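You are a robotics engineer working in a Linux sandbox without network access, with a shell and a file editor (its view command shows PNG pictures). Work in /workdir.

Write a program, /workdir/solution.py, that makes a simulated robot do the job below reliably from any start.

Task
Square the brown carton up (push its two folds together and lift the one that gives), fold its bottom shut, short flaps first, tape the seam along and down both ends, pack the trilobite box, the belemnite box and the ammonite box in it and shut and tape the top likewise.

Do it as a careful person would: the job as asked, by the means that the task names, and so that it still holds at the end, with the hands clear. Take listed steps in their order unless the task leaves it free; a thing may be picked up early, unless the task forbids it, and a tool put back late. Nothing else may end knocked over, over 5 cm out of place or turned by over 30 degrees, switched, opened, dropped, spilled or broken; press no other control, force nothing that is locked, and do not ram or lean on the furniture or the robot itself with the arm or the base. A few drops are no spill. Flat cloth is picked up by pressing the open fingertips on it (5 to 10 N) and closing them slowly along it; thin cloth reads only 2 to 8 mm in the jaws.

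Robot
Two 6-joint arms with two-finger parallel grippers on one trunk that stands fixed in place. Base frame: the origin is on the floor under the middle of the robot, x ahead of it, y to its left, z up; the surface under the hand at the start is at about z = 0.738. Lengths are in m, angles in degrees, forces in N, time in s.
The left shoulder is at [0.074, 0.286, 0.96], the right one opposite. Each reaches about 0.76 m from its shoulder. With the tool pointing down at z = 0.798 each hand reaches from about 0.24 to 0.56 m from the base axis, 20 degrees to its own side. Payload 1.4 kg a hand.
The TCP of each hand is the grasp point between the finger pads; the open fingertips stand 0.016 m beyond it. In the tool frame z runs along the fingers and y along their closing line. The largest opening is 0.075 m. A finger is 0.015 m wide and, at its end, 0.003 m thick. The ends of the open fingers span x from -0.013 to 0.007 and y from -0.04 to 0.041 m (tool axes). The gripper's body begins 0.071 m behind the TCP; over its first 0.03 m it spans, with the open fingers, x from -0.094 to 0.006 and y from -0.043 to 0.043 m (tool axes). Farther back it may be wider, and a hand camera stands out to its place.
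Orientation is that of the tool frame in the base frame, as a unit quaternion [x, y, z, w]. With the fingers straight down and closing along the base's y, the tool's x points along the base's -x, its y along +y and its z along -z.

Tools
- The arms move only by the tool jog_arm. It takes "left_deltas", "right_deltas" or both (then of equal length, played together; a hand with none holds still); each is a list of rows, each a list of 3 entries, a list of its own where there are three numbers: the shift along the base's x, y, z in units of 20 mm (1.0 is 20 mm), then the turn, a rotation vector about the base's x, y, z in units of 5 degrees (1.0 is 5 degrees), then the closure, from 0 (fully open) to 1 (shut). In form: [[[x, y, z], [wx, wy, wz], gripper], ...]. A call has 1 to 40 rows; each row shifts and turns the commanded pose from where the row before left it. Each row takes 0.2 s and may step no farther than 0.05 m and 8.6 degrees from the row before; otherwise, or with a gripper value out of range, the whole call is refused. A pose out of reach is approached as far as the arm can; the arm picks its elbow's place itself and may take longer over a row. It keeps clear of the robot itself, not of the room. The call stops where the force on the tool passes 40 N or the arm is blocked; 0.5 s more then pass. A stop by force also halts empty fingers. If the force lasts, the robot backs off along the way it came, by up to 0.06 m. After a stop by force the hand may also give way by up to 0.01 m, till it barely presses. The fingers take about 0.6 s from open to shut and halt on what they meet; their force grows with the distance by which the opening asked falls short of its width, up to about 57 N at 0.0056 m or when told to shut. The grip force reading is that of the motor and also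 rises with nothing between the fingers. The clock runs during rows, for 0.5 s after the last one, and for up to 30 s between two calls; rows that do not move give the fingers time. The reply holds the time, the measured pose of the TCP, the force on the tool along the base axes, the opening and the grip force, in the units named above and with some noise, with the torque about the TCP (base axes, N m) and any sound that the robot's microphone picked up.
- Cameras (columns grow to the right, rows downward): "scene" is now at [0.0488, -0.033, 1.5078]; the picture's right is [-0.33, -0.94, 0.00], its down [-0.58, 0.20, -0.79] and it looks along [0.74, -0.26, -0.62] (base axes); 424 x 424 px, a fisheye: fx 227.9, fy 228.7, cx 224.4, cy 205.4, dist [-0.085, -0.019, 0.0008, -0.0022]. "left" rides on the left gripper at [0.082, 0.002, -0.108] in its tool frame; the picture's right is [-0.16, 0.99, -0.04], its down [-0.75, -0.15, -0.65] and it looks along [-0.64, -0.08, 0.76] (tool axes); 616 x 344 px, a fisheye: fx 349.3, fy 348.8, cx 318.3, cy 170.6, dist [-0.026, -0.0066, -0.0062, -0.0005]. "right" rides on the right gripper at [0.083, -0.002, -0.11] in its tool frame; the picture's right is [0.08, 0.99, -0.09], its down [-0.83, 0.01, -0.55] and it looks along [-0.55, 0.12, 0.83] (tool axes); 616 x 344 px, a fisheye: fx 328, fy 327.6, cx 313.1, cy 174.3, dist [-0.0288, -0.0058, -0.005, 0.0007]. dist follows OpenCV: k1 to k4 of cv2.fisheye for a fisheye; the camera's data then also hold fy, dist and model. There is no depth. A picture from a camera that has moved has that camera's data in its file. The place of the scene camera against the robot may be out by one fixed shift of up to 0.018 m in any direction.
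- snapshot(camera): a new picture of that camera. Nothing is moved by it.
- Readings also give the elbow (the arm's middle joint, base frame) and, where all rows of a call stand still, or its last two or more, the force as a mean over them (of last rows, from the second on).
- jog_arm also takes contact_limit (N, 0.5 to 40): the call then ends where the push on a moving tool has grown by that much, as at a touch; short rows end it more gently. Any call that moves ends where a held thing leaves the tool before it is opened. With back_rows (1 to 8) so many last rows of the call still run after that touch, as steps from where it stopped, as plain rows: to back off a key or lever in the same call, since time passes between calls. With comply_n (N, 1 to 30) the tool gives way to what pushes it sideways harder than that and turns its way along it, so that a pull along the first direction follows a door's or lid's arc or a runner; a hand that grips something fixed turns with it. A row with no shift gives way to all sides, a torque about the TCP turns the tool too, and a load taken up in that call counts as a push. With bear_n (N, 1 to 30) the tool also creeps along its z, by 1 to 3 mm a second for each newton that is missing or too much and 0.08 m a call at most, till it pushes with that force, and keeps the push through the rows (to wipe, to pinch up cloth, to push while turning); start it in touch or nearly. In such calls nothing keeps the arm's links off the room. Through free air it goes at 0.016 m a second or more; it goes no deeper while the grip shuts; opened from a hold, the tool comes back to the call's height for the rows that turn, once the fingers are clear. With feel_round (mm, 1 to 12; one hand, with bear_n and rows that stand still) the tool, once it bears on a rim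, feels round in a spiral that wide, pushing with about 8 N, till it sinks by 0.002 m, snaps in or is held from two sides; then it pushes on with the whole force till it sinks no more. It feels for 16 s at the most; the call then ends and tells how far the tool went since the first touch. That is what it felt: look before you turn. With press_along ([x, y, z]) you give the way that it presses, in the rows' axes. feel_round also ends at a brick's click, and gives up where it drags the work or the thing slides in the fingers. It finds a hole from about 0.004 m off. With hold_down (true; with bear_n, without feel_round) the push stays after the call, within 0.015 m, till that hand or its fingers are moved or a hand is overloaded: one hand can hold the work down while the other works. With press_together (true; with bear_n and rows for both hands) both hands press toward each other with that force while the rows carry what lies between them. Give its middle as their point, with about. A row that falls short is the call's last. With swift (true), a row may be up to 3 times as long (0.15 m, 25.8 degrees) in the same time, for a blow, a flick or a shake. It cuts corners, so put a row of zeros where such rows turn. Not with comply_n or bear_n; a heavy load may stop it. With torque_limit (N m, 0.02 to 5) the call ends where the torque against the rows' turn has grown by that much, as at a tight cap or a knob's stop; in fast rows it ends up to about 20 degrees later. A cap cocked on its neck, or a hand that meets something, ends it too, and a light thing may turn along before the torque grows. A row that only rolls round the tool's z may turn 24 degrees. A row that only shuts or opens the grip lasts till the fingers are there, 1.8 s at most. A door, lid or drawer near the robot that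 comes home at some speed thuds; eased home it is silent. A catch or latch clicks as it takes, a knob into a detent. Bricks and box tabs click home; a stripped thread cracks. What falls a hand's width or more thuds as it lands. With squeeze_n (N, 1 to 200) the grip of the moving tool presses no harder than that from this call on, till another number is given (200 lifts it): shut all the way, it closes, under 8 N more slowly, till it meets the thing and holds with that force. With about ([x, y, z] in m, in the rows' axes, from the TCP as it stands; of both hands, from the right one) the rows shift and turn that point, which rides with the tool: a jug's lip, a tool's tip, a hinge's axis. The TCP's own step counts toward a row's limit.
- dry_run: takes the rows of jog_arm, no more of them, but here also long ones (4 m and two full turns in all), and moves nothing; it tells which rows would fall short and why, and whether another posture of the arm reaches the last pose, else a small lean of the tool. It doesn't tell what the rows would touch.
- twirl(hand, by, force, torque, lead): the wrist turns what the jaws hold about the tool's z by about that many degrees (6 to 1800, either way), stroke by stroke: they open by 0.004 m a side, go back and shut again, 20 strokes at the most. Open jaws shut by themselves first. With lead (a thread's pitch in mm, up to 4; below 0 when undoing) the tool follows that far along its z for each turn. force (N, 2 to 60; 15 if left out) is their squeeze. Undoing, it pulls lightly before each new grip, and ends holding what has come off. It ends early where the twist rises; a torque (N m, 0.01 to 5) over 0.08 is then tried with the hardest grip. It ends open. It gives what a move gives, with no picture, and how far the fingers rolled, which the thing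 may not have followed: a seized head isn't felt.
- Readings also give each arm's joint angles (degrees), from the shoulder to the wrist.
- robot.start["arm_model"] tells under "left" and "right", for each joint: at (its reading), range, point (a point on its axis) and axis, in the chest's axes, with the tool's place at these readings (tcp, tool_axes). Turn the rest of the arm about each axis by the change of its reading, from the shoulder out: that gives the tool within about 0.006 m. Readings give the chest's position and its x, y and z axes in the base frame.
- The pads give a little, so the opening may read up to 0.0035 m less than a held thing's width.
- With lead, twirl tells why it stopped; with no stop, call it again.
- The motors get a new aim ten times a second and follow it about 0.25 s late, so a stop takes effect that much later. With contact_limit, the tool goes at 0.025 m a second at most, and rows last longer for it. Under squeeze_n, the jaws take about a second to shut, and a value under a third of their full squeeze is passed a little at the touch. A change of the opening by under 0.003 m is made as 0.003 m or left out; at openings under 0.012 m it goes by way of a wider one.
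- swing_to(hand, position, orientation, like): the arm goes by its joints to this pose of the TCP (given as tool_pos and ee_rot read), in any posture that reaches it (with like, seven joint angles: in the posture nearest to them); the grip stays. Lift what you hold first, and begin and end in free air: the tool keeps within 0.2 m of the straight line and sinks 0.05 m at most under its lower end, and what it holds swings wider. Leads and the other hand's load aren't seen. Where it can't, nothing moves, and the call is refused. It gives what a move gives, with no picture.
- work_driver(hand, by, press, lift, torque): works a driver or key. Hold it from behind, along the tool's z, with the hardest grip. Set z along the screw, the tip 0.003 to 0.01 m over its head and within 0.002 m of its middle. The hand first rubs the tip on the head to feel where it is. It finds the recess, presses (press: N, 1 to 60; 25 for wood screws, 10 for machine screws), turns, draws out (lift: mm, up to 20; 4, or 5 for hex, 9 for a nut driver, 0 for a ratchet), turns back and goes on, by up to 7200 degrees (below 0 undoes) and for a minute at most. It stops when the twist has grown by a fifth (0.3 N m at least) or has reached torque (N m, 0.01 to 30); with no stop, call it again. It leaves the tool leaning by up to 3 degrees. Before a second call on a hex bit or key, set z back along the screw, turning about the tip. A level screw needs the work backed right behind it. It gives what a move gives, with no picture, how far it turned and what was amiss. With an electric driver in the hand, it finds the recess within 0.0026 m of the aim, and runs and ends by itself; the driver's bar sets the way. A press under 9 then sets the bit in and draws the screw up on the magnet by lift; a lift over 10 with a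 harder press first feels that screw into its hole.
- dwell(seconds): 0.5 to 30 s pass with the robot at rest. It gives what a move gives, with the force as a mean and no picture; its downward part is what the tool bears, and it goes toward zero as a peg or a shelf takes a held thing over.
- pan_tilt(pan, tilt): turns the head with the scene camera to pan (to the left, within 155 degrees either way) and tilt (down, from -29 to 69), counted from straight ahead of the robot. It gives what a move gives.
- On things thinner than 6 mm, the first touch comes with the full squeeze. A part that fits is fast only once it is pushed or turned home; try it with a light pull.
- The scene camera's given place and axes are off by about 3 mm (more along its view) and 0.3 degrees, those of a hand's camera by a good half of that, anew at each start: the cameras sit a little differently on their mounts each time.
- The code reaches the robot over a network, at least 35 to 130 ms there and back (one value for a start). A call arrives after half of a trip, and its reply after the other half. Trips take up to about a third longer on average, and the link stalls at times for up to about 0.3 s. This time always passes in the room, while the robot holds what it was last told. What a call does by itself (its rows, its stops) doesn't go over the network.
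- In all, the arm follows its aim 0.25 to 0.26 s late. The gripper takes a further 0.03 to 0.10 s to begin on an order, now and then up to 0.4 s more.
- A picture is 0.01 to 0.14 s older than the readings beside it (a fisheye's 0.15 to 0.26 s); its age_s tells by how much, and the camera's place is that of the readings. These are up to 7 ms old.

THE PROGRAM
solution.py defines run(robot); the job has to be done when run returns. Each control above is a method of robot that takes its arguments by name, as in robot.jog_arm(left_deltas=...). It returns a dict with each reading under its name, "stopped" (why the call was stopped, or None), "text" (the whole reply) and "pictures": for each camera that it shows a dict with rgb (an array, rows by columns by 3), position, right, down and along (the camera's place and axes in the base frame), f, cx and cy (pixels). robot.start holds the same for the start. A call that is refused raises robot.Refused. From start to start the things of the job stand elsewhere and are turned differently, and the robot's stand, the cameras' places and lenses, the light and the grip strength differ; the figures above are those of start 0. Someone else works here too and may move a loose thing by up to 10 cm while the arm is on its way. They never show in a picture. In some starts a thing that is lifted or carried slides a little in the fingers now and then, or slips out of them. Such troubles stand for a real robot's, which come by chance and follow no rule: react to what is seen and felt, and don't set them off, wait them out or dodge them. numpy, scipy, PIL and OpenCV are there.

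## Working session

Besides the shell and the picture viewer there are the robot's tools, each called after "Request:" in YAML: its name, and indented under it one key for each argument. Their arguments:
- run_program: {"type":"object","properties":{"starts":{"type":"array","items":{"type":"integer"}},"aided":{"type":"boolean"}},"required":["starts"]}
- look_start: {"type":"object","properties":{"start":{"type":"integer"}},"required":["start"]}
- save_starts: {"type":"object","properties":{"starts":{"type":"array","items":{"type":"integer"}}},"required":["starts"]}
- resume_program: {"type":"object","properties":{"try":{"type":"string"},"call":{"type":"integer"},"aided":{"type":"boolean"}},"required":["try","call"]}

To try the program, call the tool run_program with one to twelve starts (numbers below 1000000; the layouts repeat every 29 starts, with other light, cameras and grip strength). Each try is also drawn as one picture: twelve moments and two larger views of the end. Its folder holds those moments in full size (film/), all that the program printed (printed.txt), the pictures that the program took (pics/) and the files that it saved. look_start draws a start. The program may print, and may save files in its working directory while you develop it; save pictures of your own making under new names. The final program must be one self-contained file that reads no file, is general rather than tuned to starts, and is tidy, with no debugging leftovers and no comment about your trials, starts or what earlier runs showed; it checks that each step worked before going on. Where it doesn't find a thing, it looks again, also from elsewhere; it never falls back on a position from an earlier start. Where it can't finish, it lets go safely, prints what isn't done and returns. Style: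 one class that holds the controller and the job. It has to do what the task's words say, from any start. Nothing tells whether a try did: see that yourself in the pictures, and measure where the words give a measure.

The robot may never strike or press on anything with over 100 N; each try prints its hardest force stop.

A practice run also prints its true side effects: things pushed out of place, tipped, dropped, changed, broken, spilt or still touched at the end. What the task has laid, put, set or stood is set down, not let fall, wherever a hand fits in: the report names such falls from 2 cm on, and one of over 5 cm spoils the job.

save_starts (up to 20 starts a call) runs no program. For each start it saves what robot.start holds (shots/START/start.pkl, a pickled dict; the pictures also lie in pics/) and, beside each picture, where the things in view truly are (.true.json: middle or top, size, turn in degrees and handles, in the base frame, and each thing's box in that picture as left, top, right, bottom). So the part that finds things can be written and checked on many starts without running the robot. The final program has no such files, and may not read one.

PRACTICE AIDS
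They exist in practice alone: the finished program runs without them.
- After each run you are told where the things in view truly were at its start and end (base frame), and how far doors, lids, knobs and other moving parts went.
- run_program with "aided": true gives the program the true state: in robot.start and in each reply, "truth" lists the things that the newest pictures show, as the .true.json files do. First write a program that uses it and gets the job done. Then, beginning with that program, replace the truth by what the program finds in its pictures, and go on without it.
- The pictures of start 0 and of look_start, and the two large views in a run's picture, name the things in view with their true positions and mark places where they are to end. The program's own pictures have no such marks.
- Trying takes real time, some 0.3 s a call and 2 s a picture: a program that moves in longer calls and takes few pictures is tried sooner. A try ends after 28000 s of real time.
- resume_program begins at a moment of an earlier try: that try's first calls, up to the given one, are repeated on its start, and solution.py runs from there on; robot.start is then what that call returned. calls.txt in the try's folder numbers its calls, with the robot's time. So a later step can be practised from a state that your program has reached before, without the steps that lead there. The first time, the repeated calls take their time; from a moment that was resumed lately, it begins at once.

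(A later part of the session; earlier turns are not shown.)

```bash
cd /workdir && cat src/m_motion.py src/n_look.py
```

```text
class Trouble(Exception):
    """A step could not be done."""


class Packer:
    def __init__(self, robot):
        self.robot = robot
        self.reading = robot.start
        self.offset = {hand: np.zeros(6) for hand in SIDE}
        self.shift = {hand: np.zeros(3) for hand in SIDE}
        self.load = {hand: (0.0, TCP) for hand in SIDE}
        self.closure = {hand: 0.0 for hand in SIDE}
        self.cargo = {hand: () for hand in SIDE}
        self.bracket = {hand: np.zeros(3) for hand in SIDE}
        self.obstacles = {"stand": [STAND, POST]}
        self.sight, self.table, self.brown, self.light = np.zeros(3), 0.74, 0.35, 0.6
        self.form = Form("flat", UPENDED, (0, 0, 0, 0), 0.0)
        self.carton = self.gun = self.felt = self.backdrop = None
        self.spot = self.parking = self.gun_home = None
        self.boxes = {}
        self.sent, self.goal, self.slack, self.aim = {}, {}, {}, {}
        for hand in SIDE:
            self.resync(hand)

    # ------------------------------------------------------------------ motion

    def call(self, name, **arguments):
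        reply = getattr(self.robot, name)(**arguments)
        if "left_tool_pos" in reply:
            self.reading = reply
        return reply

    def joints(self, hand):
        return np.delete(np.array(self.reading[hand + "_joint angles"], float), 2)

    def width(self, hand):
        return self.reading[hand + "_grip_width"]

    def torques(self, hand, q, push=TCP, point=TIP):
        """Joint torques from the arm's own weight, and from its load and its push at a point of the tool."""
        p, axes, points, hinges = forward(hand, q)
        centres = np.array([points[1:3].mean(0), points[2:4].mean(0), points[4], points[4] + 0.035 * axes[:, 2],
                            p + axes @ [-0.04, 0, -0.09]])
        weights = np.triu(np.ones((6, 6)))[:, 1:] * [12.8, 9.8, 4.4, 3.4, 7.4]
        own = np.cross(weights @ centres - weights.sum(1)[:, None] * points, -Z)
        weight, centre = self.load[hand]
        outer = np.cross(p + axes @ centre - points, -weight * Z) - np.cross(p + axes @ point - points, push)
        return (own * hinges).sum(1), (outer * hinges).sum(1)

    def true_pose(self, hand, q):
        p, axes = forward(hand, q + self.offset[hand] + FLEX * sum(self.torques(hand, q)))[:2]
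        return p + self.shift[hand], axes

    def pose(self, hand, point=TCP):
        """Where a point of the tool truly is, and the tool's axes."""
        p, axes = self.true_pose(hand, self.joints(hand))
        return p + axes @ point, axes

    def aimed(self, hand, point=TCP):
        p, axes = self.aim[hand][:2]
        return p + axes @ point, axes

    def resync(self, hand):
        self.sent[hand] = np.array(self.reading[hand + "_tool_pos"]), from_quaternion(self.reading[hand + "_ee_rot"])
        self.goal[hand], self.slack[hand] = self.joints(hand), np.zeros(6)
        self.aim[hand] = (*self.pose(hand), np.zeros(3), TIP)

    def recover(self, hand):
        """After a stop the commanded pose isn't known: command the pose in which the hand is."""
        self.resync(hand)
        try:
            self.call("swing_to", hand=hand, position=list(self.reading[hand + "_tool_pos"]),
                      orientation=list(self.reading[hand + "_ee_rot"]), like=list(self.reading[hand + "_joint angles"]))
        except self.robot.Refused:
            pass

    def margin(self, hand, p, axes, point=TCP):
        """Degrees left to the nearest joint limit in these poses."""
        return joint_margin(inverse(hand, p - axes @ point - self.shift[hand], axes) - self.offset[hand])

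    def balls(self, hand, p, axes, opening):
        centres, radii = arm_balls(hand, p - self.shift[hand], axes, opening, self.cargo[hand])
        return centres + self.shift[hand], radii

    def gaps(self, hand, p, axes, opening=0.0, other=False, touch=(), **instead):
        """Room between the arm in these poses and the obstacles, of which the fingertips may touch some, and the other arm."""
        centres, radii = self.balls(hand, p, axes, opening)
        worth = np.clip(0.12 / np.linalg.norm(centres - (p + axes @ TIP)[..., None, :], axis=-1), 1, 3)
        room = {}
        for name, boxes in {**self.obstacles, **instead}.items():
            if boxes:
                gaps = (np.min([box_distance(centres, box) for box in boxes], 0) - radii) * worth
                room[name] = gaps[..., 8 * (name in touch):].min(-1)
        if other:
            theirs, sizes = self.balls(MATE[hand], *other[:2], self.width(MATE[hand]))
            apart = (centres ** 2).sum(-1)[..., None] - 2 * centres @ theirs.T + (theirs ** 2).sum(-1)
            room["arm"] = (np.sqrt(np.abs(apart)) - radii[:, None] - sizes).min((-1, -2))
        return room

    def ease(self, hand, p, axes, point=TIP, touch=("table", "carton"), **more):
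        """How comfortable poses are: below 0 they can't be taken, at 1 there is room to spare."""
        p = p - axes @ point
        axes = np.broadcast_to(axes, p.shape + (3,))
        ease = np.minimum(self.margin(hand, p, axes) / 15, 1)
        able = ease > -0.5
        if able.any():
            room = np.min(list(self.gaps(hand, p[able], axes[able], touch=touch, **more).values()), 0)
            ease[able] = np.minimum(ease[able], room / 0.025)
        ease[~able] -= 5
        return ease

    def stance(self, hand, positions, liked, point=TIP, **more):
        """The tool axes, near those that are liked, in which all these positions are easiest; and that ease."""
        ease = self.ease(hand, np.array(positions)[:, None], TILTS @ liked, point, **more).min(0)
        best = np.argmax(np.minimum(ease, 0.25 + ease / 4) - TILTED / 70)
        return TILTS[best] @ liked, ease[best]

    def reachable(self, hand, p, axes, point):
        """The axes, tilted no more than need be, with which a point of the tool gets to a position."""
        for _ in range(25):
            if self.margin(hand, p, axes, point) > 1.5:
                break
            axes = least(NUDGES @ axes, -self.margin(hand, p, NUDGES @ axes, point))
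        return axes

    def wanted_joints(self, hand, aim):
        """The readings that belong to an aim, and how far the motors give under its forces."""
        q = inverse(hand, aim[0] - self.shift[hand], aim[1])
        own, outer = self.torques(hand, q, *aim[2:])
        return q - self.offset[hand] - FLEX * (own + outer), COMPLIANCE * outer

    def bows(self, hand, *ends):
        """Ever wider ways between two poses, by evenly turning joints, as positions and axes."""
        t, top = np.linspace(0, np.pi, 25)[:, None], max(p[2] for p, _ in ends)
        for level, rise, back in BOWS:
            lifted = [np.r_[p[:2], max(p[2], top + level)] for p, _ in ends]
            q0, q1 = (inverse(hand, p - self.shift[hand], end[1]) for p, end in zip(lifted, ends))
            plain, turns = map(np.array, zip(*[forward(hand, q)[:2] for q in q0 + (q1 - q0) * (1 - np.cos(t)) / 2]))
            bow = plain + self.shift[hand] + np.sin(t) * (rise * Z + back * unit((shoulder(hand) - plain) * [1, 1, 0]))
            yield (np.vstack([np.linspace(ends[0][0], bow[0], 5, False), bow, np.linspace(bow[-1], ends[1][0], 6)[1:]]),
                   np.vstack([[ends[0][1]] * 5, turns, [ends[1][1]] * 5]))

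    def route(self, hand, p, axes, other):
        """Aims that lead to a pose in a bow that clears the obstacles."""
        opening, options = max(self.width(hand), (1 - self.closure[hand]) * OPENING), []
        for path, turns in self.bows(hand, self.aim[hand][:2], (p, axes)):
            room = np.array([*self.gaps(hand, path, turns, opening, other).values(), self.margin(hand, path, turns) / 200])
            wanted = np.min([room[:, end, None] + np.linalg.norm(path - path[end], axis=1) / 8 for end in (0, -1)], 0)
            options.append(((np.minimum(wanted, 0.035) - room).max() + len(options) / 4000, path, turns))
            if options[-1][0] < 0.008:
                break
        _, path, turns = min(options, key=lambda option: option[0])
        q = inverse(hand, path - self.shift[hand], turns)
        spins = [np.linalg.norm(turn_of(b @ a.T)) for a, b in zip(turns, turns[1:])]
        rows = np.max([np.linalg.norm(np.diff(path, axis=0), axis=1) * 175, spins, np.abs(np.diff(q, axis=0)).max(1)], 0)
        rows = np.r_[0, np.cumsum(rows + 1e-6)] / (5 if self.load[hand][0] else 6.7)
        t = np.linspace(0, 1, int(rows[-1]) + 3)[1:]
        q = np.transpose([np.interp((t - np.sin(2 * np.pi * t) / 25) * rows[-1], rows, joint) for joint in q.T])
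        return [(p + self.shift[hand], axes, TCP, TIP) for p, axes in (forward(hand, row)[:2] for row in q)]

    def command(self, hand, aim):
        """The pose to send for an aim: past it by what the joints give and by their friction."""
        q, give = self.wanted_joints(hand, aim)
        goal = q - give / max(1, np.abs(give).max() / 21)
        change = goal - self.goal[hand]
        self.slack[hand] += np.minimum(np.abs(change) / 0.25, 1) * (np.sign(change) * FRICTION - self.slack[hand])
        self.goal[hand], self.aim[hand] = goal, aim
        return forward(hand, np.clip(goal + self.slack[hand], JOINT_LOW, JOINT_HIGH))[:2]

    def play(self, paths, **options):
        """Run the hands' aims together; False if the robot stopped short."""
        rows = {hand: [] for hand in paths}
        for i in range(max(map(len, paths.values()))):
            steps = {}
            for hand, path in paths.items():
                p, axes = self.command(hand, path[min(i, len(path) - 1)])
                steps[hand] = (p - self.sent[hand][0]) / 0.02, turn_of(axes @ self.sent[hand][1].T) / 5
                self.sent[hand] = p, axes
            parts = int(max(max(np.linalg.norm(d) / 2.45, np.linalg.norm(w) / 1.69) for d, w in steps.values())) + 1
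            for hand, (d, w) in steps.items():
                rows[hand] += [[(d / parts).tolist(), (w / parts).tolist(), float(self.closure[hand])]] * parts
        for i in range(0, len(rows[hand]), 40):
            reply = self.call("jog_arm", **{hand + "_deltas": rows[hand][i:i + 40] for hand in paths}, **options)
            if reply["stopped"] or any("out of reach" in key for key in reply):
                for hand in SIDE if reply["stopped"] else paths:
                    self.recover(hand)
                return False
        return True

    def sweep(self, stops, point=TIP, step=0.03, turn=6.0, **options):
        """Lead a point of each hand's tool straight through its (position, axes[, push]) stops, the hands in step."""
        paths = {hand: [self.aim[hand]] for hand in stops}
        for together in zip(*stops.values()):
            starts = [(p + axes @ point, axes, push) for p, axes, push, _ in (path[-1] for path in paths.values())]
            legs = np.array([[stop[0] - p, turn_of(stop[1] @ axes.T), (stop[2] if len(stop) > 2 else TCP) - push]
                             for stop, (p, axes, push) in zip(together, starts)])
            count = int((np.linalg.norm(legs, axis=-1) / [step, turn, 3]).max() - 1e-6) + 1
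            for t in np.arange(1, count + 1) / count:
                for hand, (p, axes, push), (shift, spin, more) in zip(paths, starts, legs * t):
                    axes = self.reachable(hand, p + shift, turn_by(spin) @ axes, point)
                    paths[hand].append((p + shift - axes @ point, axes, push + more, point))
        return self.play({hand: path[1:] for hand, path in paths.items()}, **options)

    def move(self, hand, *stops, **options):
        return self.sweep({hand: stops}, **options)

    def nudge(self, hand, by, push=TCP, point=TIP, **options):
        p, axes = self.aimed(hand, point)
        return self.move(hand, (p + by, axes, push), point=point, **options)

    def travel(self, goals, point=TIP, pause=0):
        """Take a point of each hand's tool through free air to a position, with these axes."""
        goals = {hand: (p, self.reachable(hand, p, axes, point)) for hand, (p, axes) in goals.items()}
        for _ in range(2):
            paths = {hand: self.route(hand, p - axes @ point, axes, len(goals) == 1 and self.aim[MATE[hand]])
                     for hand, (p, axes) in goals.items()}
            if self.play({hand: path + path[-1:] * pause for hand, path in paths.items()}):
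                return
            for hand in goals:
                self.nudge(hand, 0.04 * Z)
        raise Trouble("the arm's way is blocked")

    def rest(self, *hands, out=35):
        """Take hands to the side, out of the scene camera's way."""
        self.travel({hand: (shoulder(hand) + rot("z", -out * SIDE[hand]) @ [0.27, 0, 0.03],
                            rot("z", -out * SIDE[hand]) @ rot("y", -15) @ DOWN) for hand in hands})

    def jaws(self, hand, opening, **options):
        self.closure[hand] = float(np.clip(1 - opening / OPENING, 0, 1))
        self.play({hand: [self.aim[hand]]}, **options)

    def miss(self, hand, point=TIP):
        return self.pose(hand, point)[0] - self.aimed(hand, point)[0]

    def settle(self, *hands, point=TIP, within=0.0015, tries=3):
        """Work off what friction leaves between aim and pose, in free air."""
        for _ in range(tries):
            late = [hand for hand in hands if np.linalg.norm(self.miss(hand, point)) > within]
            if not late:
                return
            for hand in late:
                error = self.wanted_joints(hand, self.aim[hand])[0] - self.joints(hand)
                slack = self.slack[hand]
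                onward = np.where(error * slack > 0, slack + error * [1, 1, 1, 0.6, 0.6, 0.6], np.sign(error) * FRICTION * 0.8)
                self.slack[hand] = np.where(np.abs(error) > [0.1, 0.1, 0.12, 0.2, 0.2, 0.4], np.clip(onward, -3, 3), slack)
            self.play({hand: [self.aim[hand]] for hand in late})


    # ------------------------------------------------------------------ sight

    def look(self, camera="scene"):
        return self.prepare(camera, self.call("snapshot", camera=camera)["pictures"][camera])

    def prepare(self, camera, picture):
        """A view from where the camera truly is, in which the arms are marked."""
        view = dict(view_of(picture), camera=camera)
        if camera == "scene":
            view["position"] += self.sight
        else:
            p, axes = np.array(self.reading[camera + "_tool_pos"]), from_quaternion(self.reading[camera + "_ee_rot"])
            view["mount"], view["joints"] = ((view["position"] - p) @ axes, axes.T @ view["axes"]), self.joints(camera)
            self.set_camera(view)
        clear = 1 - silhouette(view, [(STAND[0] + y * Y, STAND[1], STAND[2] * [1, 0.1, 1])
                                      for y in np.arange(-0.42, 0.43, 0.07) if camera == "scene"])
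        for hand in SIDE:
            centres, radii = self.balls(hand, *self.pose(hand), self.width(hand))
            limbs = np.linspace(centres[-1], [centres[-5], shoulder(hand) - 0.06 * Z], 12).reshape(-1, 3)
            centres, radii = np.vstack([centres, limbs]), np.r_[radii, [0.038] * 24] + (0.005 if hand == camera else 0.012)
            ahead = (centres - view["position"]) @ view["axes"]
            for pixel, radius, q in zip(project(view, centres), radii, ahead):
                if q[2] > radius:
                    cv2.circle(clear, (int(pixel[0]), int(pixel[1])), int(view["focus"][0] * radius / np.linalg.norm(q)) + 1, 0, -1)
        view["clear"] = clear * (cv2.blur(view["rgb"].max(-1), (5, 5)) > 14)
        classify(view, self.table, self.brown if camera == "scene" else 0.35)
        return view

    def set_camera(self, view):
        p, axes = self.true_pose(view["camera"], view["joints"])
        view["position"], view["axes"] = p + axes @ (view["mount"][0] + self.bracket[view["camera"]]), axes @ view["mount"][1]

    def places(self, step=0.02, turns=range(0, 360, 15), near=None, reach=0.13):
        """Places to search: all over the table, or near one."""
        low, high = ([0.2, -0.85], [0.72, 0.42]) if near is None else (near[:2] - reach, near[:2] + reach)
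        return grid(np.arange(low[0], high[0], step), np.arange(low[1], high[1], step), [self.table], turns)

    def spot_flat(self, view, near=None):
        """The place of the flat carton's middle, and how well it matches."""
        face = grid(np.linspace(-0.1, 0.1, 4), np.linspace(-0.155, 0.155, 5), [0.01])
        if near is None:
            felt = sample(view["felt"] * view["clear"], project(view, MAP + self.table * Z)) > 0.5
            felt = cv2.medianBlur(felt.astype(np.uint8), 13)
            places = self.places(0.025, range(-60, 120, 10))
            places = places[on_map(cv2.fillConvexPoly(felt, cv2.convexHull(cv2.findNonZero(felt)), 1), places) > 0.5]
        else:
            places = self.places(0.01, near[3] + np.arange(-6, 7, 3), near, 0.06)
        probes = [(view["card"], face), (view["card"], border(0.108, 0.163, 0.01))]
        place = search(view, probes + [(view["felt"], border(0.14, 0.19))], places)[0]
        return home_in(view, probes + [(1 - view["card"], border(0.122, 0.177, 0.01))], self.places(0.008, place[3] + np.arange(-6, 7, 3), place, 0.028))

    def spot_gun(self, view):
        """The place under the gun's middle, and how well it matches."""
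        thing, lift = 1 - view["felt"], GUN_HEIGHT * Z
        handle = HANDLE + lift + grid(np.linspace(-0.052, 0.045, 6), [0], [0.008])
        around = np.vstack([handle[:5] + 0.034 * Y, handle[:5] - 0.034 * Y, handle[:1] - 0.03 * X, ring(ROLL + lift, 0.09)[[2, 3, 7, 8]]])
        probes = [(spread(view["red"], 3), handle), (thing, ring(ROLL + lift, 0.046)), (view["felt"], around)]
        place, score = home_in(view, probes, self.places(0.015, range(-60, 121, 10)))
        fitted = fit(view, (2 * thing - 1) * view["clear"], lambda p: placed(p + [0, 0, GUN_HEIGHT, 0], GUN), place, [0.004, 0.004, 0, 2])[0]
        return (fitted if np.linalg.norm(fitted[:2] - place[:2]) < 0.025 else place), score

    def spot_hub(self, view):
        """The gun's place from its red handle and hub in a view from close by, and how well it matches."""
        handle, hub = HANDLE + grid(np.linspace(-0.02, 0.055, 5), [0], [GUN_HEIGHT + 0.014]), ROLL + (GUN_HEIGHT + 0.026) * Z
        probes = [(view["red"], handle), (view["red"], ring(hub, 0.027)), (1 - view["red"], ring(hub, 0.047)),
                  (1 - view["red"], np.vstack([handle + 0.022 * Y, handle - 0.022 * Y]))]
        place, score = home_in(view, probes, self.places(0.008, self.gun[3] + np.arange(-20, 21, 5), self.gun, 0.04))
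        return fit(view, (2 * view["red"] - 1) * view["clear"], lambda p: placed(p + [0, 0, GUN_HEIGHT, 0], RED_PARTS), place,
                   [0.002, 0.002, 0, 1])[0], score

    def spot_leaflet(self, view):
        across = np.linspace(-0.195, 0.195, 9)
        sides = grid([0.0, 0.02], [-0.23, 0.23], [0])
        return home_in(view, [(view["paper"], grid([0.005], across, [0.008])), (1 - view["felt"], grid([0.03], across, [0.09])),
                              (view["felt"], np.vstack([grid([-0.009], across, [0]), sides]))],
                       grid(np.arange(0.44, 0.86, 0.007), np.arange(-0.55, 0.2, 0.025), [self.table], range(-36, 37, 4)))

    def spot_board(self, view):
        lids = np.array(list(self.boxes.values()))[:, :2]
        start = np.r_[lids.mean(0), self.table, heading(np.linalg.svd(lids - lids.mean(0))[2][1])]
        others = silhouette(view, sum((self.obstacles[name] for name in ("carton", *self.boxes)), []))
        return fit(view, (1 - 2 * view["felt"]) * view["clear"] * (1 - spread(others, 3)), lambda p: placed(p, BOARD), start,
                   [0.003, 0.003, 0, 2])[0]

    def spot_boxes(self, view, centre, reach, step):
        """The places of the lids at this height and their labels' lengths, by the boxes' names."""
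        found = {}
        for place, length, tint in labels(view, centre, reach, step):
            likeness = {name: tint @ unit(colour) for name, colour in SPECIMENS.items()}
            name = max(likeness, key=likeness.get)
            if likeness[name] > max(0.45 * np.linalg.norm(SPECIMENS[name]), 0.7 * np.linalg.norm(tint), found.get(name, [0])[0]):
                found[name] = likeness[name], place, length
        return {name: value[1:] for name, value in found.items()}

    def vantages(self, hand, target, count):
        """Poses, as unlike as may be, from which a hand's camera overlooks a target."""
        gaze = unit([-0.58, 0, 0.81])
        stances = STANCES[STANCES @ gaze @ Z < -0.72]
        poses = np.vstack([target - stances @ (CAMERA + distance * gaze) for distance in (0.32, 0.41)])
        stances = np.vstack([stances, stances])
        q = inverse(hand, poses, stances)
        able = np.nonzero((joint_margin(q) > 10) & (np.abs(q[:, [0, 5]]).max(1) < 65))[0]
        ease = self.ease(hand, poses[able] - 0.03 * Z, stances[able], TCP, (), opening=OPENING)
        able = able[ease > ease.max() - 0.1]
        unlike = np.linalg.norm((q[able, None] - q[able]) * [1, 1, 1, 1, 1, 0.3], axis=-1)
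        picks = [unlike.sum(1).argmax()]
        while len(picks) < count:
            picks.append(unlike[picks].min(0).argmax())
        return [(poses[i], stances[i]) for i in sorted(able[picks], key=lambda i: q[i, 4])]

    def calibrate(self, views, place):
        """Find the errors of both arms from their views of the flat carton; return its true place."""
        fixes = [(view, resect(view, place, self.spot_flat(view, place)[0])) for view in views]
        fixes = [(view, *fix) for view, fix in fixes if fix]
        if min(sum(fix[0]["camera"] == hand for fix in fixes) for hand in SIDE) < 2:
            return None
        spreads = np.r_[0.015, 0.015, 0.01, 3, ([0.8, 0.7, 0.7, 4, 1.2, 2] + [0.002] * 3 + [0.0013] * 3) * 2]

        def misfit(guess):
            values, misfits = guess * spreads, [guess]
            for hand, own in zip(SIDE, values[4:].reshape(2, 12)):
                home = shoulder(hand) + 0.25 * X
                self.offset[hand], self.shift[hand], self.bracket[hand] = own[:6], TCP, own[9:]
                self.shift[hand] = own[6:9] + home - self.true_pose(hand, inverse(hand, home, DOWN))[0]
            for view, position, axes, firmness in fixes:
                self.set_camera(view)
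                off = at(np.r_[place[:3], 0] + values[:4], position - place[:3]) - view["position"]
                misfits.append(firmness @ np.r_[off * 1000, turn_of(rot("z", values[3]) @ axes @ view["axes"].T)])
            return np.concatenate(misfits)

        guess = least_squares(misfit, np.zeros(len(spreads)), loss="soft_l1", f_scale=2.5, max_nfev=10, ftol=1e-3).x
        misfit(guess)
        return place + guess[:4] * spreads[:4]

    def take_stock(self, view):
        """Note where the things and the free felt are; False if something isn't seen."""
        place, score = self.spot_flat(view)
        gun, gun_score = self.spot_gun(view)
        boxes = self.spot_boxes(view, np.array([0.45, 0.0, self.table + BOARD_HEIGHT + BOX_HEIGHT]), 0.45, 0.0015)
        if score < 0.3 or gun_score < 0.4 or len(boxes) < len(SPECIMENS):
            return False
        red, self.light, blue = np.median(sample(view["tint"], project(view, at(place, border(0.08, 0.12)))), 0)
        self.brown = red - blue
        classify(view, self.table, self.brown)
        self.set_carton(fit(view, (2 * view["card"] - 1) * view["clear"], lambda p: placed(p, FLAT), place, [0.003, 0.003, 0, 1])[0])
        self.set_gun(gun)
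        for name, (lid, _) in boxes.items():
            self.set_box(name, lid)
        self.obstacles.update(table=placed([0, 0, self.table, 0], TABLE), board=placed(self.spot_board(view), BOARD),
                              leaflet=placed(self.spot_leaflet(view)[0], LEAFLET))
        movable = spread(silhouette(view, self.obstacles["carton"] + self.obstacles["gun"]
                                    + placed(gun, [([0.11, -0.03, 0.03], np.eye(3), [0.045, 0.03, 0.03])])), 7)
        self.backdrop = spread(view["card"] > 0.3, 3) * (1 - movable)
        felt = sample(np.maximum(view["felt"] * view["clear"], movable), project(view, MAP + self.table * Z)) > 0.2
        felt = cv2.medianBlur(felt.astype(np.uint8), 5)
        self.felt = (cv2.distanceTransform(felt, cv2.DIST_L2, 5) - cv2.distanceTransform(1 - felt, cv2.DIST_L2, 5)) * CELL
        return True

    def survey(self):
        """Find the things, and tie both arms and the scene camera to the flat carton."""
        for more, (pan, tilt) in enumerate(((-20, 58), (-10, 62), (-30, 54), (-15, 50))):
            self.rest(*SIDE, out=80 + 4 * more)
            self.call("pan_tilt", pan=pan, tilt=tilt)
            scene, views = self.look(), []
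            if not self.take_stock(scene):
                continue
            for hand in SIDE:
                for pose in self.vantages(hand, self.carton[:3], 4 + more):
                    self.travel({hand: pose}, TCP, pause=3)
                    views.append(self.look(hand))
                self.rest(hand)
            place = self.calibrate(views, self.carton) if self.track() < 0.008 else None
            if place is None:
                continue
            self.aim = {hand: (*self.pose(hand), TCP, TIP) for hand in SIDE}
            error, ray = place[:3] - ground(scene, project(scene, self.carton[:3]), place[2]), unit(place[:3] - scene["position"])
            self.table, self.sight = place[2], self.sight + error - ray * (error @ ray)
            scene["position"] += error - ray * (error @ ray)
            if self.take_stock(scene):
                slots = grid([-0.1, -0.08, -0.06, 0.06, 0.08, 0.1], [(LONG - SHORT) / 2], [0.012])
                return self.set_carton(min((place, place - [0, 0, 0, 180]), key=lambda own: sum(
                    sample((view["tint"][..., 0] - 0.5) * view["clear"], project(view, at(own, slots))).sum() for view in views)))
        raise Trouble("the carton, the boxes and the tape gun were not all found")

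    def set_carton(self, place, **changes):
        self.carton, self.form = np.array(place, float), self.form._replace(**changes)
        self.obstacles["carton"] = placed(self.carton, carton_shape(self.form))

    def set_gun(self, place):
        self.gun, self.obstacles["gun"] = place, placed(place + [0, 0, GUN_HEIGHT, 0], GUN)

    def set_box(self, name, place):
        self.boxes[name], self.obstacles[name] = place, placed(place, BOX)

    def match(self, view, place, form):
        """The place and form, near these, in which the carton fits the card in a scene view, and how well."""
        others = sum((self.obstacles.get(name, []) for name in ("gun", "board", *self.boxes)), [])
        weights = np.minimum(2 * view["card"] - 1, 1 - self.backdrop) * view["clear"] * (1 - spread(silhouette(view, others), 5))
        found = np.r_[place, form.skew]
        for _ in range(4):
            before = found
            found, quality = fit(view, weights, lambda p: placed(p, carton_shape(form._replace(skew=p[4]))), before,
                                 [0.008, 0.008, 0, 4, 8 * (form.rim == UPENDED and min(form.flaps[:2]) < 45)])
            if apart(found - before) < 0.01:
                break
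        return found[:4], form._replace(skew=found[4]), quality

    def track(self, view=None):
        """Look where the carton is; return how far that is from where it was thought to be."""
        before = self.carton
        place, form, quality = self.match(view or self.look(), before, self.form)
        self.set_carton(place, skew=form.skew)
        return apart(place - before)

    def top_tint(self, view, across, height):
        """The carton's tint at this height and at these distances from its seam, at eleven stations along the seam."""
        points = at(self.carton, grid(across, np.linspace(-0.085, 0.085, 11), [height]))
        return np.median(sample(view["tint"], project(view, points)).reshape(len(across), -1, 3), 0)

    def is_open(self, view):
        """Whether one looks into the standing carton, which is darker inside than card that faces up."""
        return np.median(self.top_tint(view, [-0.03, 0, 0.03], self.form.rim + FLAP)) < self.light - 0.45

    def stripe(self, view):
        """How much the seam differs in colour from the card beside it, at each station."""
        seam, beside = (self.top_tint(view, across, self.form.rim + CARD) for across in ([-0.011, 0.011], [-0.052, -0.04, 0.04, 0.052]))
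        return np.linalg.norm(seam - beside, axis=1)

    def room(self, places, outline, *skip):
        """How far an outline at these places stays from the other things, and how far within the felt."""
        points = at_all(places, outline)
        boxes = [box for name, own in self.obstacles.items() if name not in ("table", *skip) for box in own]
        return (np.min([box_distance(points, box).min(1) for box in boxes], 0),
                on_map(self.felt + 1, points).min(1) - 1)
```

```bash
cd /workdir && cat src/o_carton.py
```

```text
    # ------------------------------------------------------------------ the carton between two fingertips

    def grasp(self):
        return HUGS["flat" if self.form.posture == "flat" else self.form.rim]

    def contact(self, hand, place, half, gap=0.0):
        """Where a fingertip is at this gap from the card, and the way it presses."""
        way = -Z if self.form.posture == "flat" and half < 0.15 else SIDE[hand] * frame(place)[1][:, 1]
        return at(place, -SIDE[hand] * half * Y) - gap * way, way

    def hug(self, half, *stops, trims=None, step=0.02, turn=6.0):
        """Lead both fingertips through stops: the place between them, the hands' axes, their gap to the card, their force."""
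        paths = {hand: [] for hand in SIDE}
        for place, axes, gap, force in stops:
            for hand, path in paths.items():
                p, way = self.contact(hand, place, half, gap)
                path.append((p + (trims[hand] * Z if trims else 0), axes[hand], force * way))
        return self.sweep(paths, step=step, turn=turn)

    def flank(self, half, place, axes, gap=0.04):
        """Bring the shut fingertips near the card and look; return by how much the carton's place differs."""
        before, self.closure = self.carton, {hand: 1.0 for hand in SIDE}
        contacts = {hand: self.contact(hand, place, half, gap) for hand in SIDE}
        self.travel({hand: (p + 0.025 * (1 + way[2]) * Z, axes[hand]) for hand, (p, way) in contacts.items()})
        self.track()
        return self.carton - before

    def feel_table(self):
        """Touch the felt with both fingertips, to learn their heights."""
        stops = {}
        for hand in SIDE:
            p, axes = self.aimed(hand, TIP)
            low = np.r_[p[:2], self.table + np.abs(axes[2, :2]) @ [0.006, 0.003]]
            stops[hand] = [(low + 0.006 * Z, axes), (low - 0.002 * Z, axes, -3 * Z)]
        self.sweep(stops, step=0.006)
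        for hand in SIDE:
            self.shift[hand] = self.shift[hand] - np.clip(self.miss(hand)[2] - 0.001, -0.008, 0.008) * Z
        self.sweep({hand: own[:1] for hand, own in stops.items()})

    def plan_shove(self, goal):
        """Half the width, and the places and hands' axes on the way, of the squeeze that takes the carton nearest to a goal."""
        way, shape, (*size, height, _) = goal - self.carton, carton_shape(self.form), self.grasp()
        t = np.linspace(0, 1, int(max(abs(way[3]) / 10, np.linalg.norm(way[:2]) / 0.025)) + 2)[:, None]
        x, y, _ = np.abs([centre + (CORNERS * half) @ own.T for centre, own, half in shape]).max((0, 1))
        outline = np.vstack([border(x, y, 0.008), CORNERS[1::2] * [x, y, 0.008]])
        places = max((self.carton + way * np.minimum(t * [k, k, 1, j], 1) for k, j in ((1, 1), (2.5, 1), (1, 2.5))),
                     key=lambda own: np.minimum(self.room(own, outline, "carton")[0], 0.02).sum())
        best = None
        for quarter in range(4):
            first, half = wrap(self.carton[3] + 90 * quarter), size[1 - quarter % 2]
            own = places + [0, 0, height, first - self.carton[3]]
            own = own[np.cumprod(np.abs(own[:, 3] - 10) < 66) > 0]
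            if len(own) < 2:
                continue
            axes, eases = {}, {}
            for hand, side in SIDE.items():
                twist = own[:, 3:] + SQUEEZES[:, 0] - SQUEEZES[:, 4] * (own[:, 3:] - first)
                axes[hand], eases[hand] = squeeze_axes(side, twist, *SQUEEZES[:, 1:4].T), np.ones(twist.shape)
                if self.form.posture == "flat":
                    eases[hand][axes[hand][..., 2, 2] > -0.77] = -1
                for i, place in enumerate(own):
                    alive = eases[hand][i] > -0.1
                    eases[hand][i:, alive] = np.minimum(eases[hand][i, alive], self.ease(
                        hand, self.contact(hand, place, half, 0.003)[0], axes[hand][i, alive], carton=placed(places[i], shape)))
            both = np.min([ease.max(1) for ease in eases.values()], 0)
            scores = t[:len(own), 0] * (1 + abs(way[3]) / 90) + 0.5 * both - 6 * lack(both, 0.2)
            last = scores[1:].argmax() + 1
            if best is None or scores[last] > best[0]:
                picks = {hand: np.argmax(np.minimum(eases[hand][last], 0.6) - np.abs(SQUEEZES[:, 1]) / 400
                                         + (axes[hand][0] * self.aim[hand][1]).sum((1, 2)) / 20) for hand in SIDE}
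                best = scores[last], both[last], half, [(own[i], {hand: axes[hand][i, picks[hand]] for hand in SIDE}) for i in range(last + 1)]
        if best is None or best[1] < -0.1:
            raise Trouble("the carton is out of reach")
        return best[1:]

    def shove(self, goal, within=0.02):
        """Move and turn the carton on the table until it is at a place."""
        for _ in range(9):
            if apart(goal - self.carton) < within:
                return
            _, half, stops = self.plan_shove(goal)
            end = self.carton + stops[-1][0] - stops[0][0]
            error = self.flank(half, *stops[0])
            if apart(error) < 0.03:
                stops = [(place + error * share, axes) for (place, axes), share in zip(stops, np.linspace(1, 0, len(stops)))]
                force = self.grasp()[3]
                self.hug(half, (*stops[0], 0.012, 0), (*stops[0], 0, 0), (*stops[0], 0, force), step=0.01)
                self.hug(half, *[(*stop, 0, force) for stop in stops + stops[-1:] * 2], (*stops[-1], 0, 0), (*stops[-1], 0.04, 0))
                self.set_carton(end)
                self.track()
        raise Trouble("the carton can't be brought into place")

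    def choose_spot(self):
        """The place for the standing carton: near the ideal, with room to turn it and to swing it over."""
        places = self.places(0.01, [0])
        places[:, 3] = IDEAL[3]
        things, felt = self.room(places, np.vstack([ring(0.01 * Z, 0.125, 24), ring(0.01 * Z, 0.05), ring(0.12 * Z, 0.17, 16)]), "carton", "gun")
        return least(places, np.linalg.norm((places - IDEAL)[:, :2] * [1.3, 1], axis=1) + 4 * lack(things, 0.04) + 8 * lack(things, 0.02)
                     + 4 * lack(felt, 0.01))

    def square_up(self):
        """Push the flat carton's folds together, lift the right one and bend it past square, so that it stays square."""
        places = self.places(0.01, range(-25, 11, 5), self.spot, 0.2)
        things, felt = self.room(places, np.vstack([border(TUBE, 0.17, 0.008, 9), CORNERS[1::2] * [TUBE, 0.17, 0.008],
                                                    grid([-0.04, 0.04], [0.2], [0.008])]), "carton", "gun")
        goal = least(places, np.linalg.norm(places[:, :2] - at(self.spot, 0.01, -0.04, 0)[:2], axis=1) + np.abs(places[:, 3] + 15) / 400
                     + 5 * lack(things, 0.025) + 4 * lack(felt, -0.03))
        self.park_gun(goal)
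        for height in (0.0092, 0.0085, 0.01, 0.0075, 0.011, 0.006, 0.0125) * 2:
            self.shove(goal, 0.025)
            if self.prise(height):
                return self.overbend()
        raise Trouble("the carton doesn't open")

    def prise(self, height):
        """Open the flat carton half way, with a fingertip at this height on its right fold; False if it stays flat."""
        place, half = self.carton, (LONG + SHORT) / 2
        axes = {hand: self.stance(hand, at(place, grid([0], -side * (half + np.array([0.002, 0.011])), [0.006])),
                                  squeeze_axes(side, place[3], 0, 31 - 4 * side), touch=("table", "carton", "board"))[0]
                for hand, side in SIDE.items()}
        if apart(self.flank(half, place, axes, 0.011)) > 0.006:
            return False
        self.feel_table()
        trims = {"left": 0.001, "right": height - 0.0005}
        for _ in range(4):
            self.hug(half, (place, axes, 0.009, 0), (place, axes, 0.009, 0), (place, axes, 0, 3), trims=trims, step=0.004)
            left, right = (self.pose(hand, TIP)[0][2] - self.table for hand in SIDE)
            shut = self.span()
            held = abs(shut - 2 * half) < 0.01 and left < 0.008 and right < height + 0.0035
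            self.note(shut, left, right)
            if not held or abs(right - height) < 0.0016:
                break
            trims["right"] -= 0.6 * np.clip(right - height, -0.005, 0.005)
        if held:
            trims = {"left": -0.002, "right": trims["right"] - 0.008}
            self.set_carton(np.r_[at(place, 0, SHORT / 2, 0), place[3]], posture="lying", skew=-88)
            self.unfold(axes, trims, (6, 12), (10, 14), (12, 21), (15, 19), (20, 13), (27, 10), (35, 8), (42, 7), (50, 6))
            self.note(shut - self.span())
            if shut - self.span() > 0.018:
                self.unfold(axes, trims, *[(angle, 4) for angle in range(55, 96, 5)])
                return True
            self.unfold(axes, trims, (20, 4), (2, 3))
        self.hug(half, (place + [0, 0, 0.012, 0], axes, 0.01, 0), (place + [0, 0, 0.03, 0], axes, 0.01, 0))
        self.set_carton(place, posture="flat")
        self.track()
        return False

    def span(self):
        return np.linalg.norm(self.pose("left", TIP)[0] - self.pose("right", TIP)[0])

    def unfold(self, axes, trims, *stages):
        """Follow the right fold through these angles, while pushing the folds together with these forces."""
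        stops = {hand: [] for hand in SIDE}
        for angle, force in stages:
            left, _, right, _ = at(self.carton, folds(angle))
            stops["left"].append((left + trims["left"] * Z, axes["left"], force * (unit(right - left) * [1, 1, 0] - 0.08 * Z)))
            stops["right"].append((right + trims["right"] * Z, axes["right"], force * unit(left - right)))
        self.sweep(stops)

    def overbend(self):
        """With the right hand alone, bend the opened carton on as far as it goes, and let it spring back."""
        place, (_, axes), hand = self.carton, frame(self.carton), self.aim["right"][1]

        def stop(angle, along, onward=0.0):
            wall = axes @ rot("x", -angle)
            return (at(place, folds(angle)[2]), axes @ rot("x", -0.6 * np.clip(angle - 95, 0, 35)) @ axes.T @ hand,
                    wall @ [0, along, onward])

        self.move("right", stop(95, 4, 1))
        p, own = self.aimed("left", TIP)
        self.move("left", (p + axes @ [0, 0.012, 0.006], own), (p + axes @ [0, 0.025, 0.07], own))
        self.set_carton(place, skew=0)
        self.rest("left")
        self.move("right", *[stop(angle, 4, 0.6) for angle in range(100, 131, 5)], *[stop(angle, 2.4, 1.4) for angle in (135, 140, 143, 146, 146)])
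        self.move("right", stop(146, 3.5, 2.5))
        self.call("dwell", seconds=15)
        self.move("right", *[stop(angle, 1.5, 0.6) for angle in range(140, 85, -6)])
        self.nudge("right", 0.06 * Z, step=0.01)
        self.track()

    def plan_stand(self):
        """The hand that stands the lying carton up by its top flap, its poses from the grip on, and the carton's new place."""
        ways = grid(range(-60, 61, 10), np.arange(-0.06, 0.07, 0.02), (90, -90), (12, 20, 28))
        holds = rot("z", ways[:, 0]) @ rot("y", -90) @ rot("z", ways[:, 2]) @ DOWN
        arms = [0.013 - self.form.rim - FLAP, 0, SHORT + 1.5 * CARD] + ways[:, 1:2] * Y
        first, options = np.r_[at(self.carton, self.form.rim - WALL / 2, 0, 0), self.carton[3]], []
        for turn in (0, -15, 15, -30, 30):
            goal, poses = self.spot + [0, 0, 0, turn], []
            last = np.r_[at(goal, -SHORT / 2 - CARD, 0, 0), goal[3]]
            for angle, rise in ((0, 0.005), (28, 0.005), (45, 0.02), (60, 0.02), (75, 0.02), (87, 0.016), (87, -0.007), (87, 0.045)):
                edge, axes = frame(first + (last - first) * min(angle / 75, 1))
                poses.append((edge + arms @ (axes @ rot("y", angle)).T + rise * Z, axes @ rot("y", np.maximum(angle, ways[:, 3])) @ holds))
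            for hand in SIDE:
                ease = np.min([self.ease(hand, poses[0][0] - back * frame(first)[1][:, 0], poses[0][1], TCP, (), opening=0.04,
                                         carton=self.obstacles["carton"][:3]) for back in (0, 0.045)]
                              + [self.ease(hand, *pose, TCP, carton=[]) for pose in poses[1:]], 0)
                score = np.minimum(ease, 0.4 + ease / 5) - np.abs(ways) @ [1 / 500, 1.5, 0, 1 / 300] - abs(turn) / 120
                options.append((score.max(), hand, [(p[score.argmax()], axes[score.argmax()]) for p, axes in poses], goal))
        return max(options, key=lambda option: option[0])

    def stand_up(self):
        """Take the lying carton by its top flap and stand it on its far end."""
        for _ in range(6):
            _, hand, poses, goal = self.plan_stand()
            before, flap, (p, axes) = self.carton, self.obstacles["carton"][3][0], poses[0]
            self.rest(MATE[hand])
            self.closure[hand] = 0.45
            self.travel({hand: (p - 0.045 * frame(before)[1][:, 0], axes)}, TCP)
            if self.track() > 0.02:
                continue
            self.move(hand, (p + self.obstacles["carton"][3][0] - flap, axes), point=TCP, step=0.012)
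            self.jaws(hand, 0, squeeze_n=12)
            self.move(hand, poses[1], point=TCP, step=0.012, turn=3)
            held = 0.0015 < self.width(hand) and self.move(hand, *poses[2:-1], point=TCP, step=0.009, turn=3, squeeze_n=30)
            self.jaws(hand, 0.03)
            self.nudge(hand, 0.052 * Z if held else -0.03 * frame(before)[1][:, 0], step=0.015)
            self.set_carton(goal, posture="standing", flaps=(0, 0, 0, 0))
            self.rest(hand)
            view = self.look()
            self.track(view)
            if self.is_open(view):
                return
            self.set_carton(before, posture="lying")
            self.track(view)
        raise Trouble("the carton can't be stood up")

    def lay_down(self):
        """Tip the upended carton over between two fingertips on its short walls, so that its open end faces the robot."""
        half = LONG / 2 + CARD
        arc = np.array([[-0.025, 0.11, 0], [-0.045, 0.14, 15], [-0.06, 0.157, 40], [-0.025, 0.146, 40], [0.01, 0.13, 40], [0.045, 0.097, 40]])
        options = grid(range(-70, -9, 15), range(-20, 41, 15), (30, 40, 52), (-30, 0, 30))
        for _ in range(5):
            self.shove(self.spot, 0.03)
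            places, holds = np.array([np.r_[at(self.carton, x, 0, z), self.carton[3]] for x, z, _ in arc]), {}
            turns = rot("z", self.carton[3]) @ rot("y", arc[:, 2])
            for hand, side in SIDE.items():
                own = rot("y", options[:, 0]) @ squeeze_axes(side, side * options[:, 1], 0, *options[:, 2:].T)
                ease = np.min([self.ease(hand, self.contact(hand, place, half, 0.002)[0], turn @ own,
                                         carton=placed(place, [(TCP, np.eye(3), np.array([0.13, half, 0.11]))]))
                               for place, turn in zip(places, turns)], 0)
                holds[hand] = least(own, np.abs(options - [-55, 20, 40, 0]).sum(1) / 400 - np.minimum(ease, 0.7))
                self.note(hand, ease.max())
            stances = [{hand: turn @ holds[hand] for hand in SIDE} for turn in turns]
            error = self.flank(half, places[0], stances[0])
            if apart(error) > 0.03:
                continue
            stops = list(zip(places + error, stances))
            self.hug(half, (*stops[0], 0.015, 0), (*stops[0], 0, 0), (*stops[0], 0, 9), step=0.01)
            self.hug(half, *[(*stop, 0, 9) for stop in stops[1:3]], step=0.009, turn=4)
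            self.peek()
            self.hug(half, *[(*stop, 0, 9) for stop in stops[3:]], (*stops[-1], 0, 0), (*stops[-1], 0.025, 0), step=0.009)
            before, lying = self.carton, np.r_[at(self.carton, 0.04, 0, 0), self.carton[3]]
            self.set_carton(lying, posture="lying", rim=UPRIGHT)
            self.rest(*SIDE)
            view = self.look()
            self.set_carton(before, posture="standing", rim=UPENDED)
            self.track(view)
            self.note(self.stripe(view))
            if np.median(self.stripe(view)) < TAPED:
                self.set_carton(lying, posture="lying", rim=UPRIGHT)
                return self.track(view)
        raise Trouble("the carton can't be tipped over")
```

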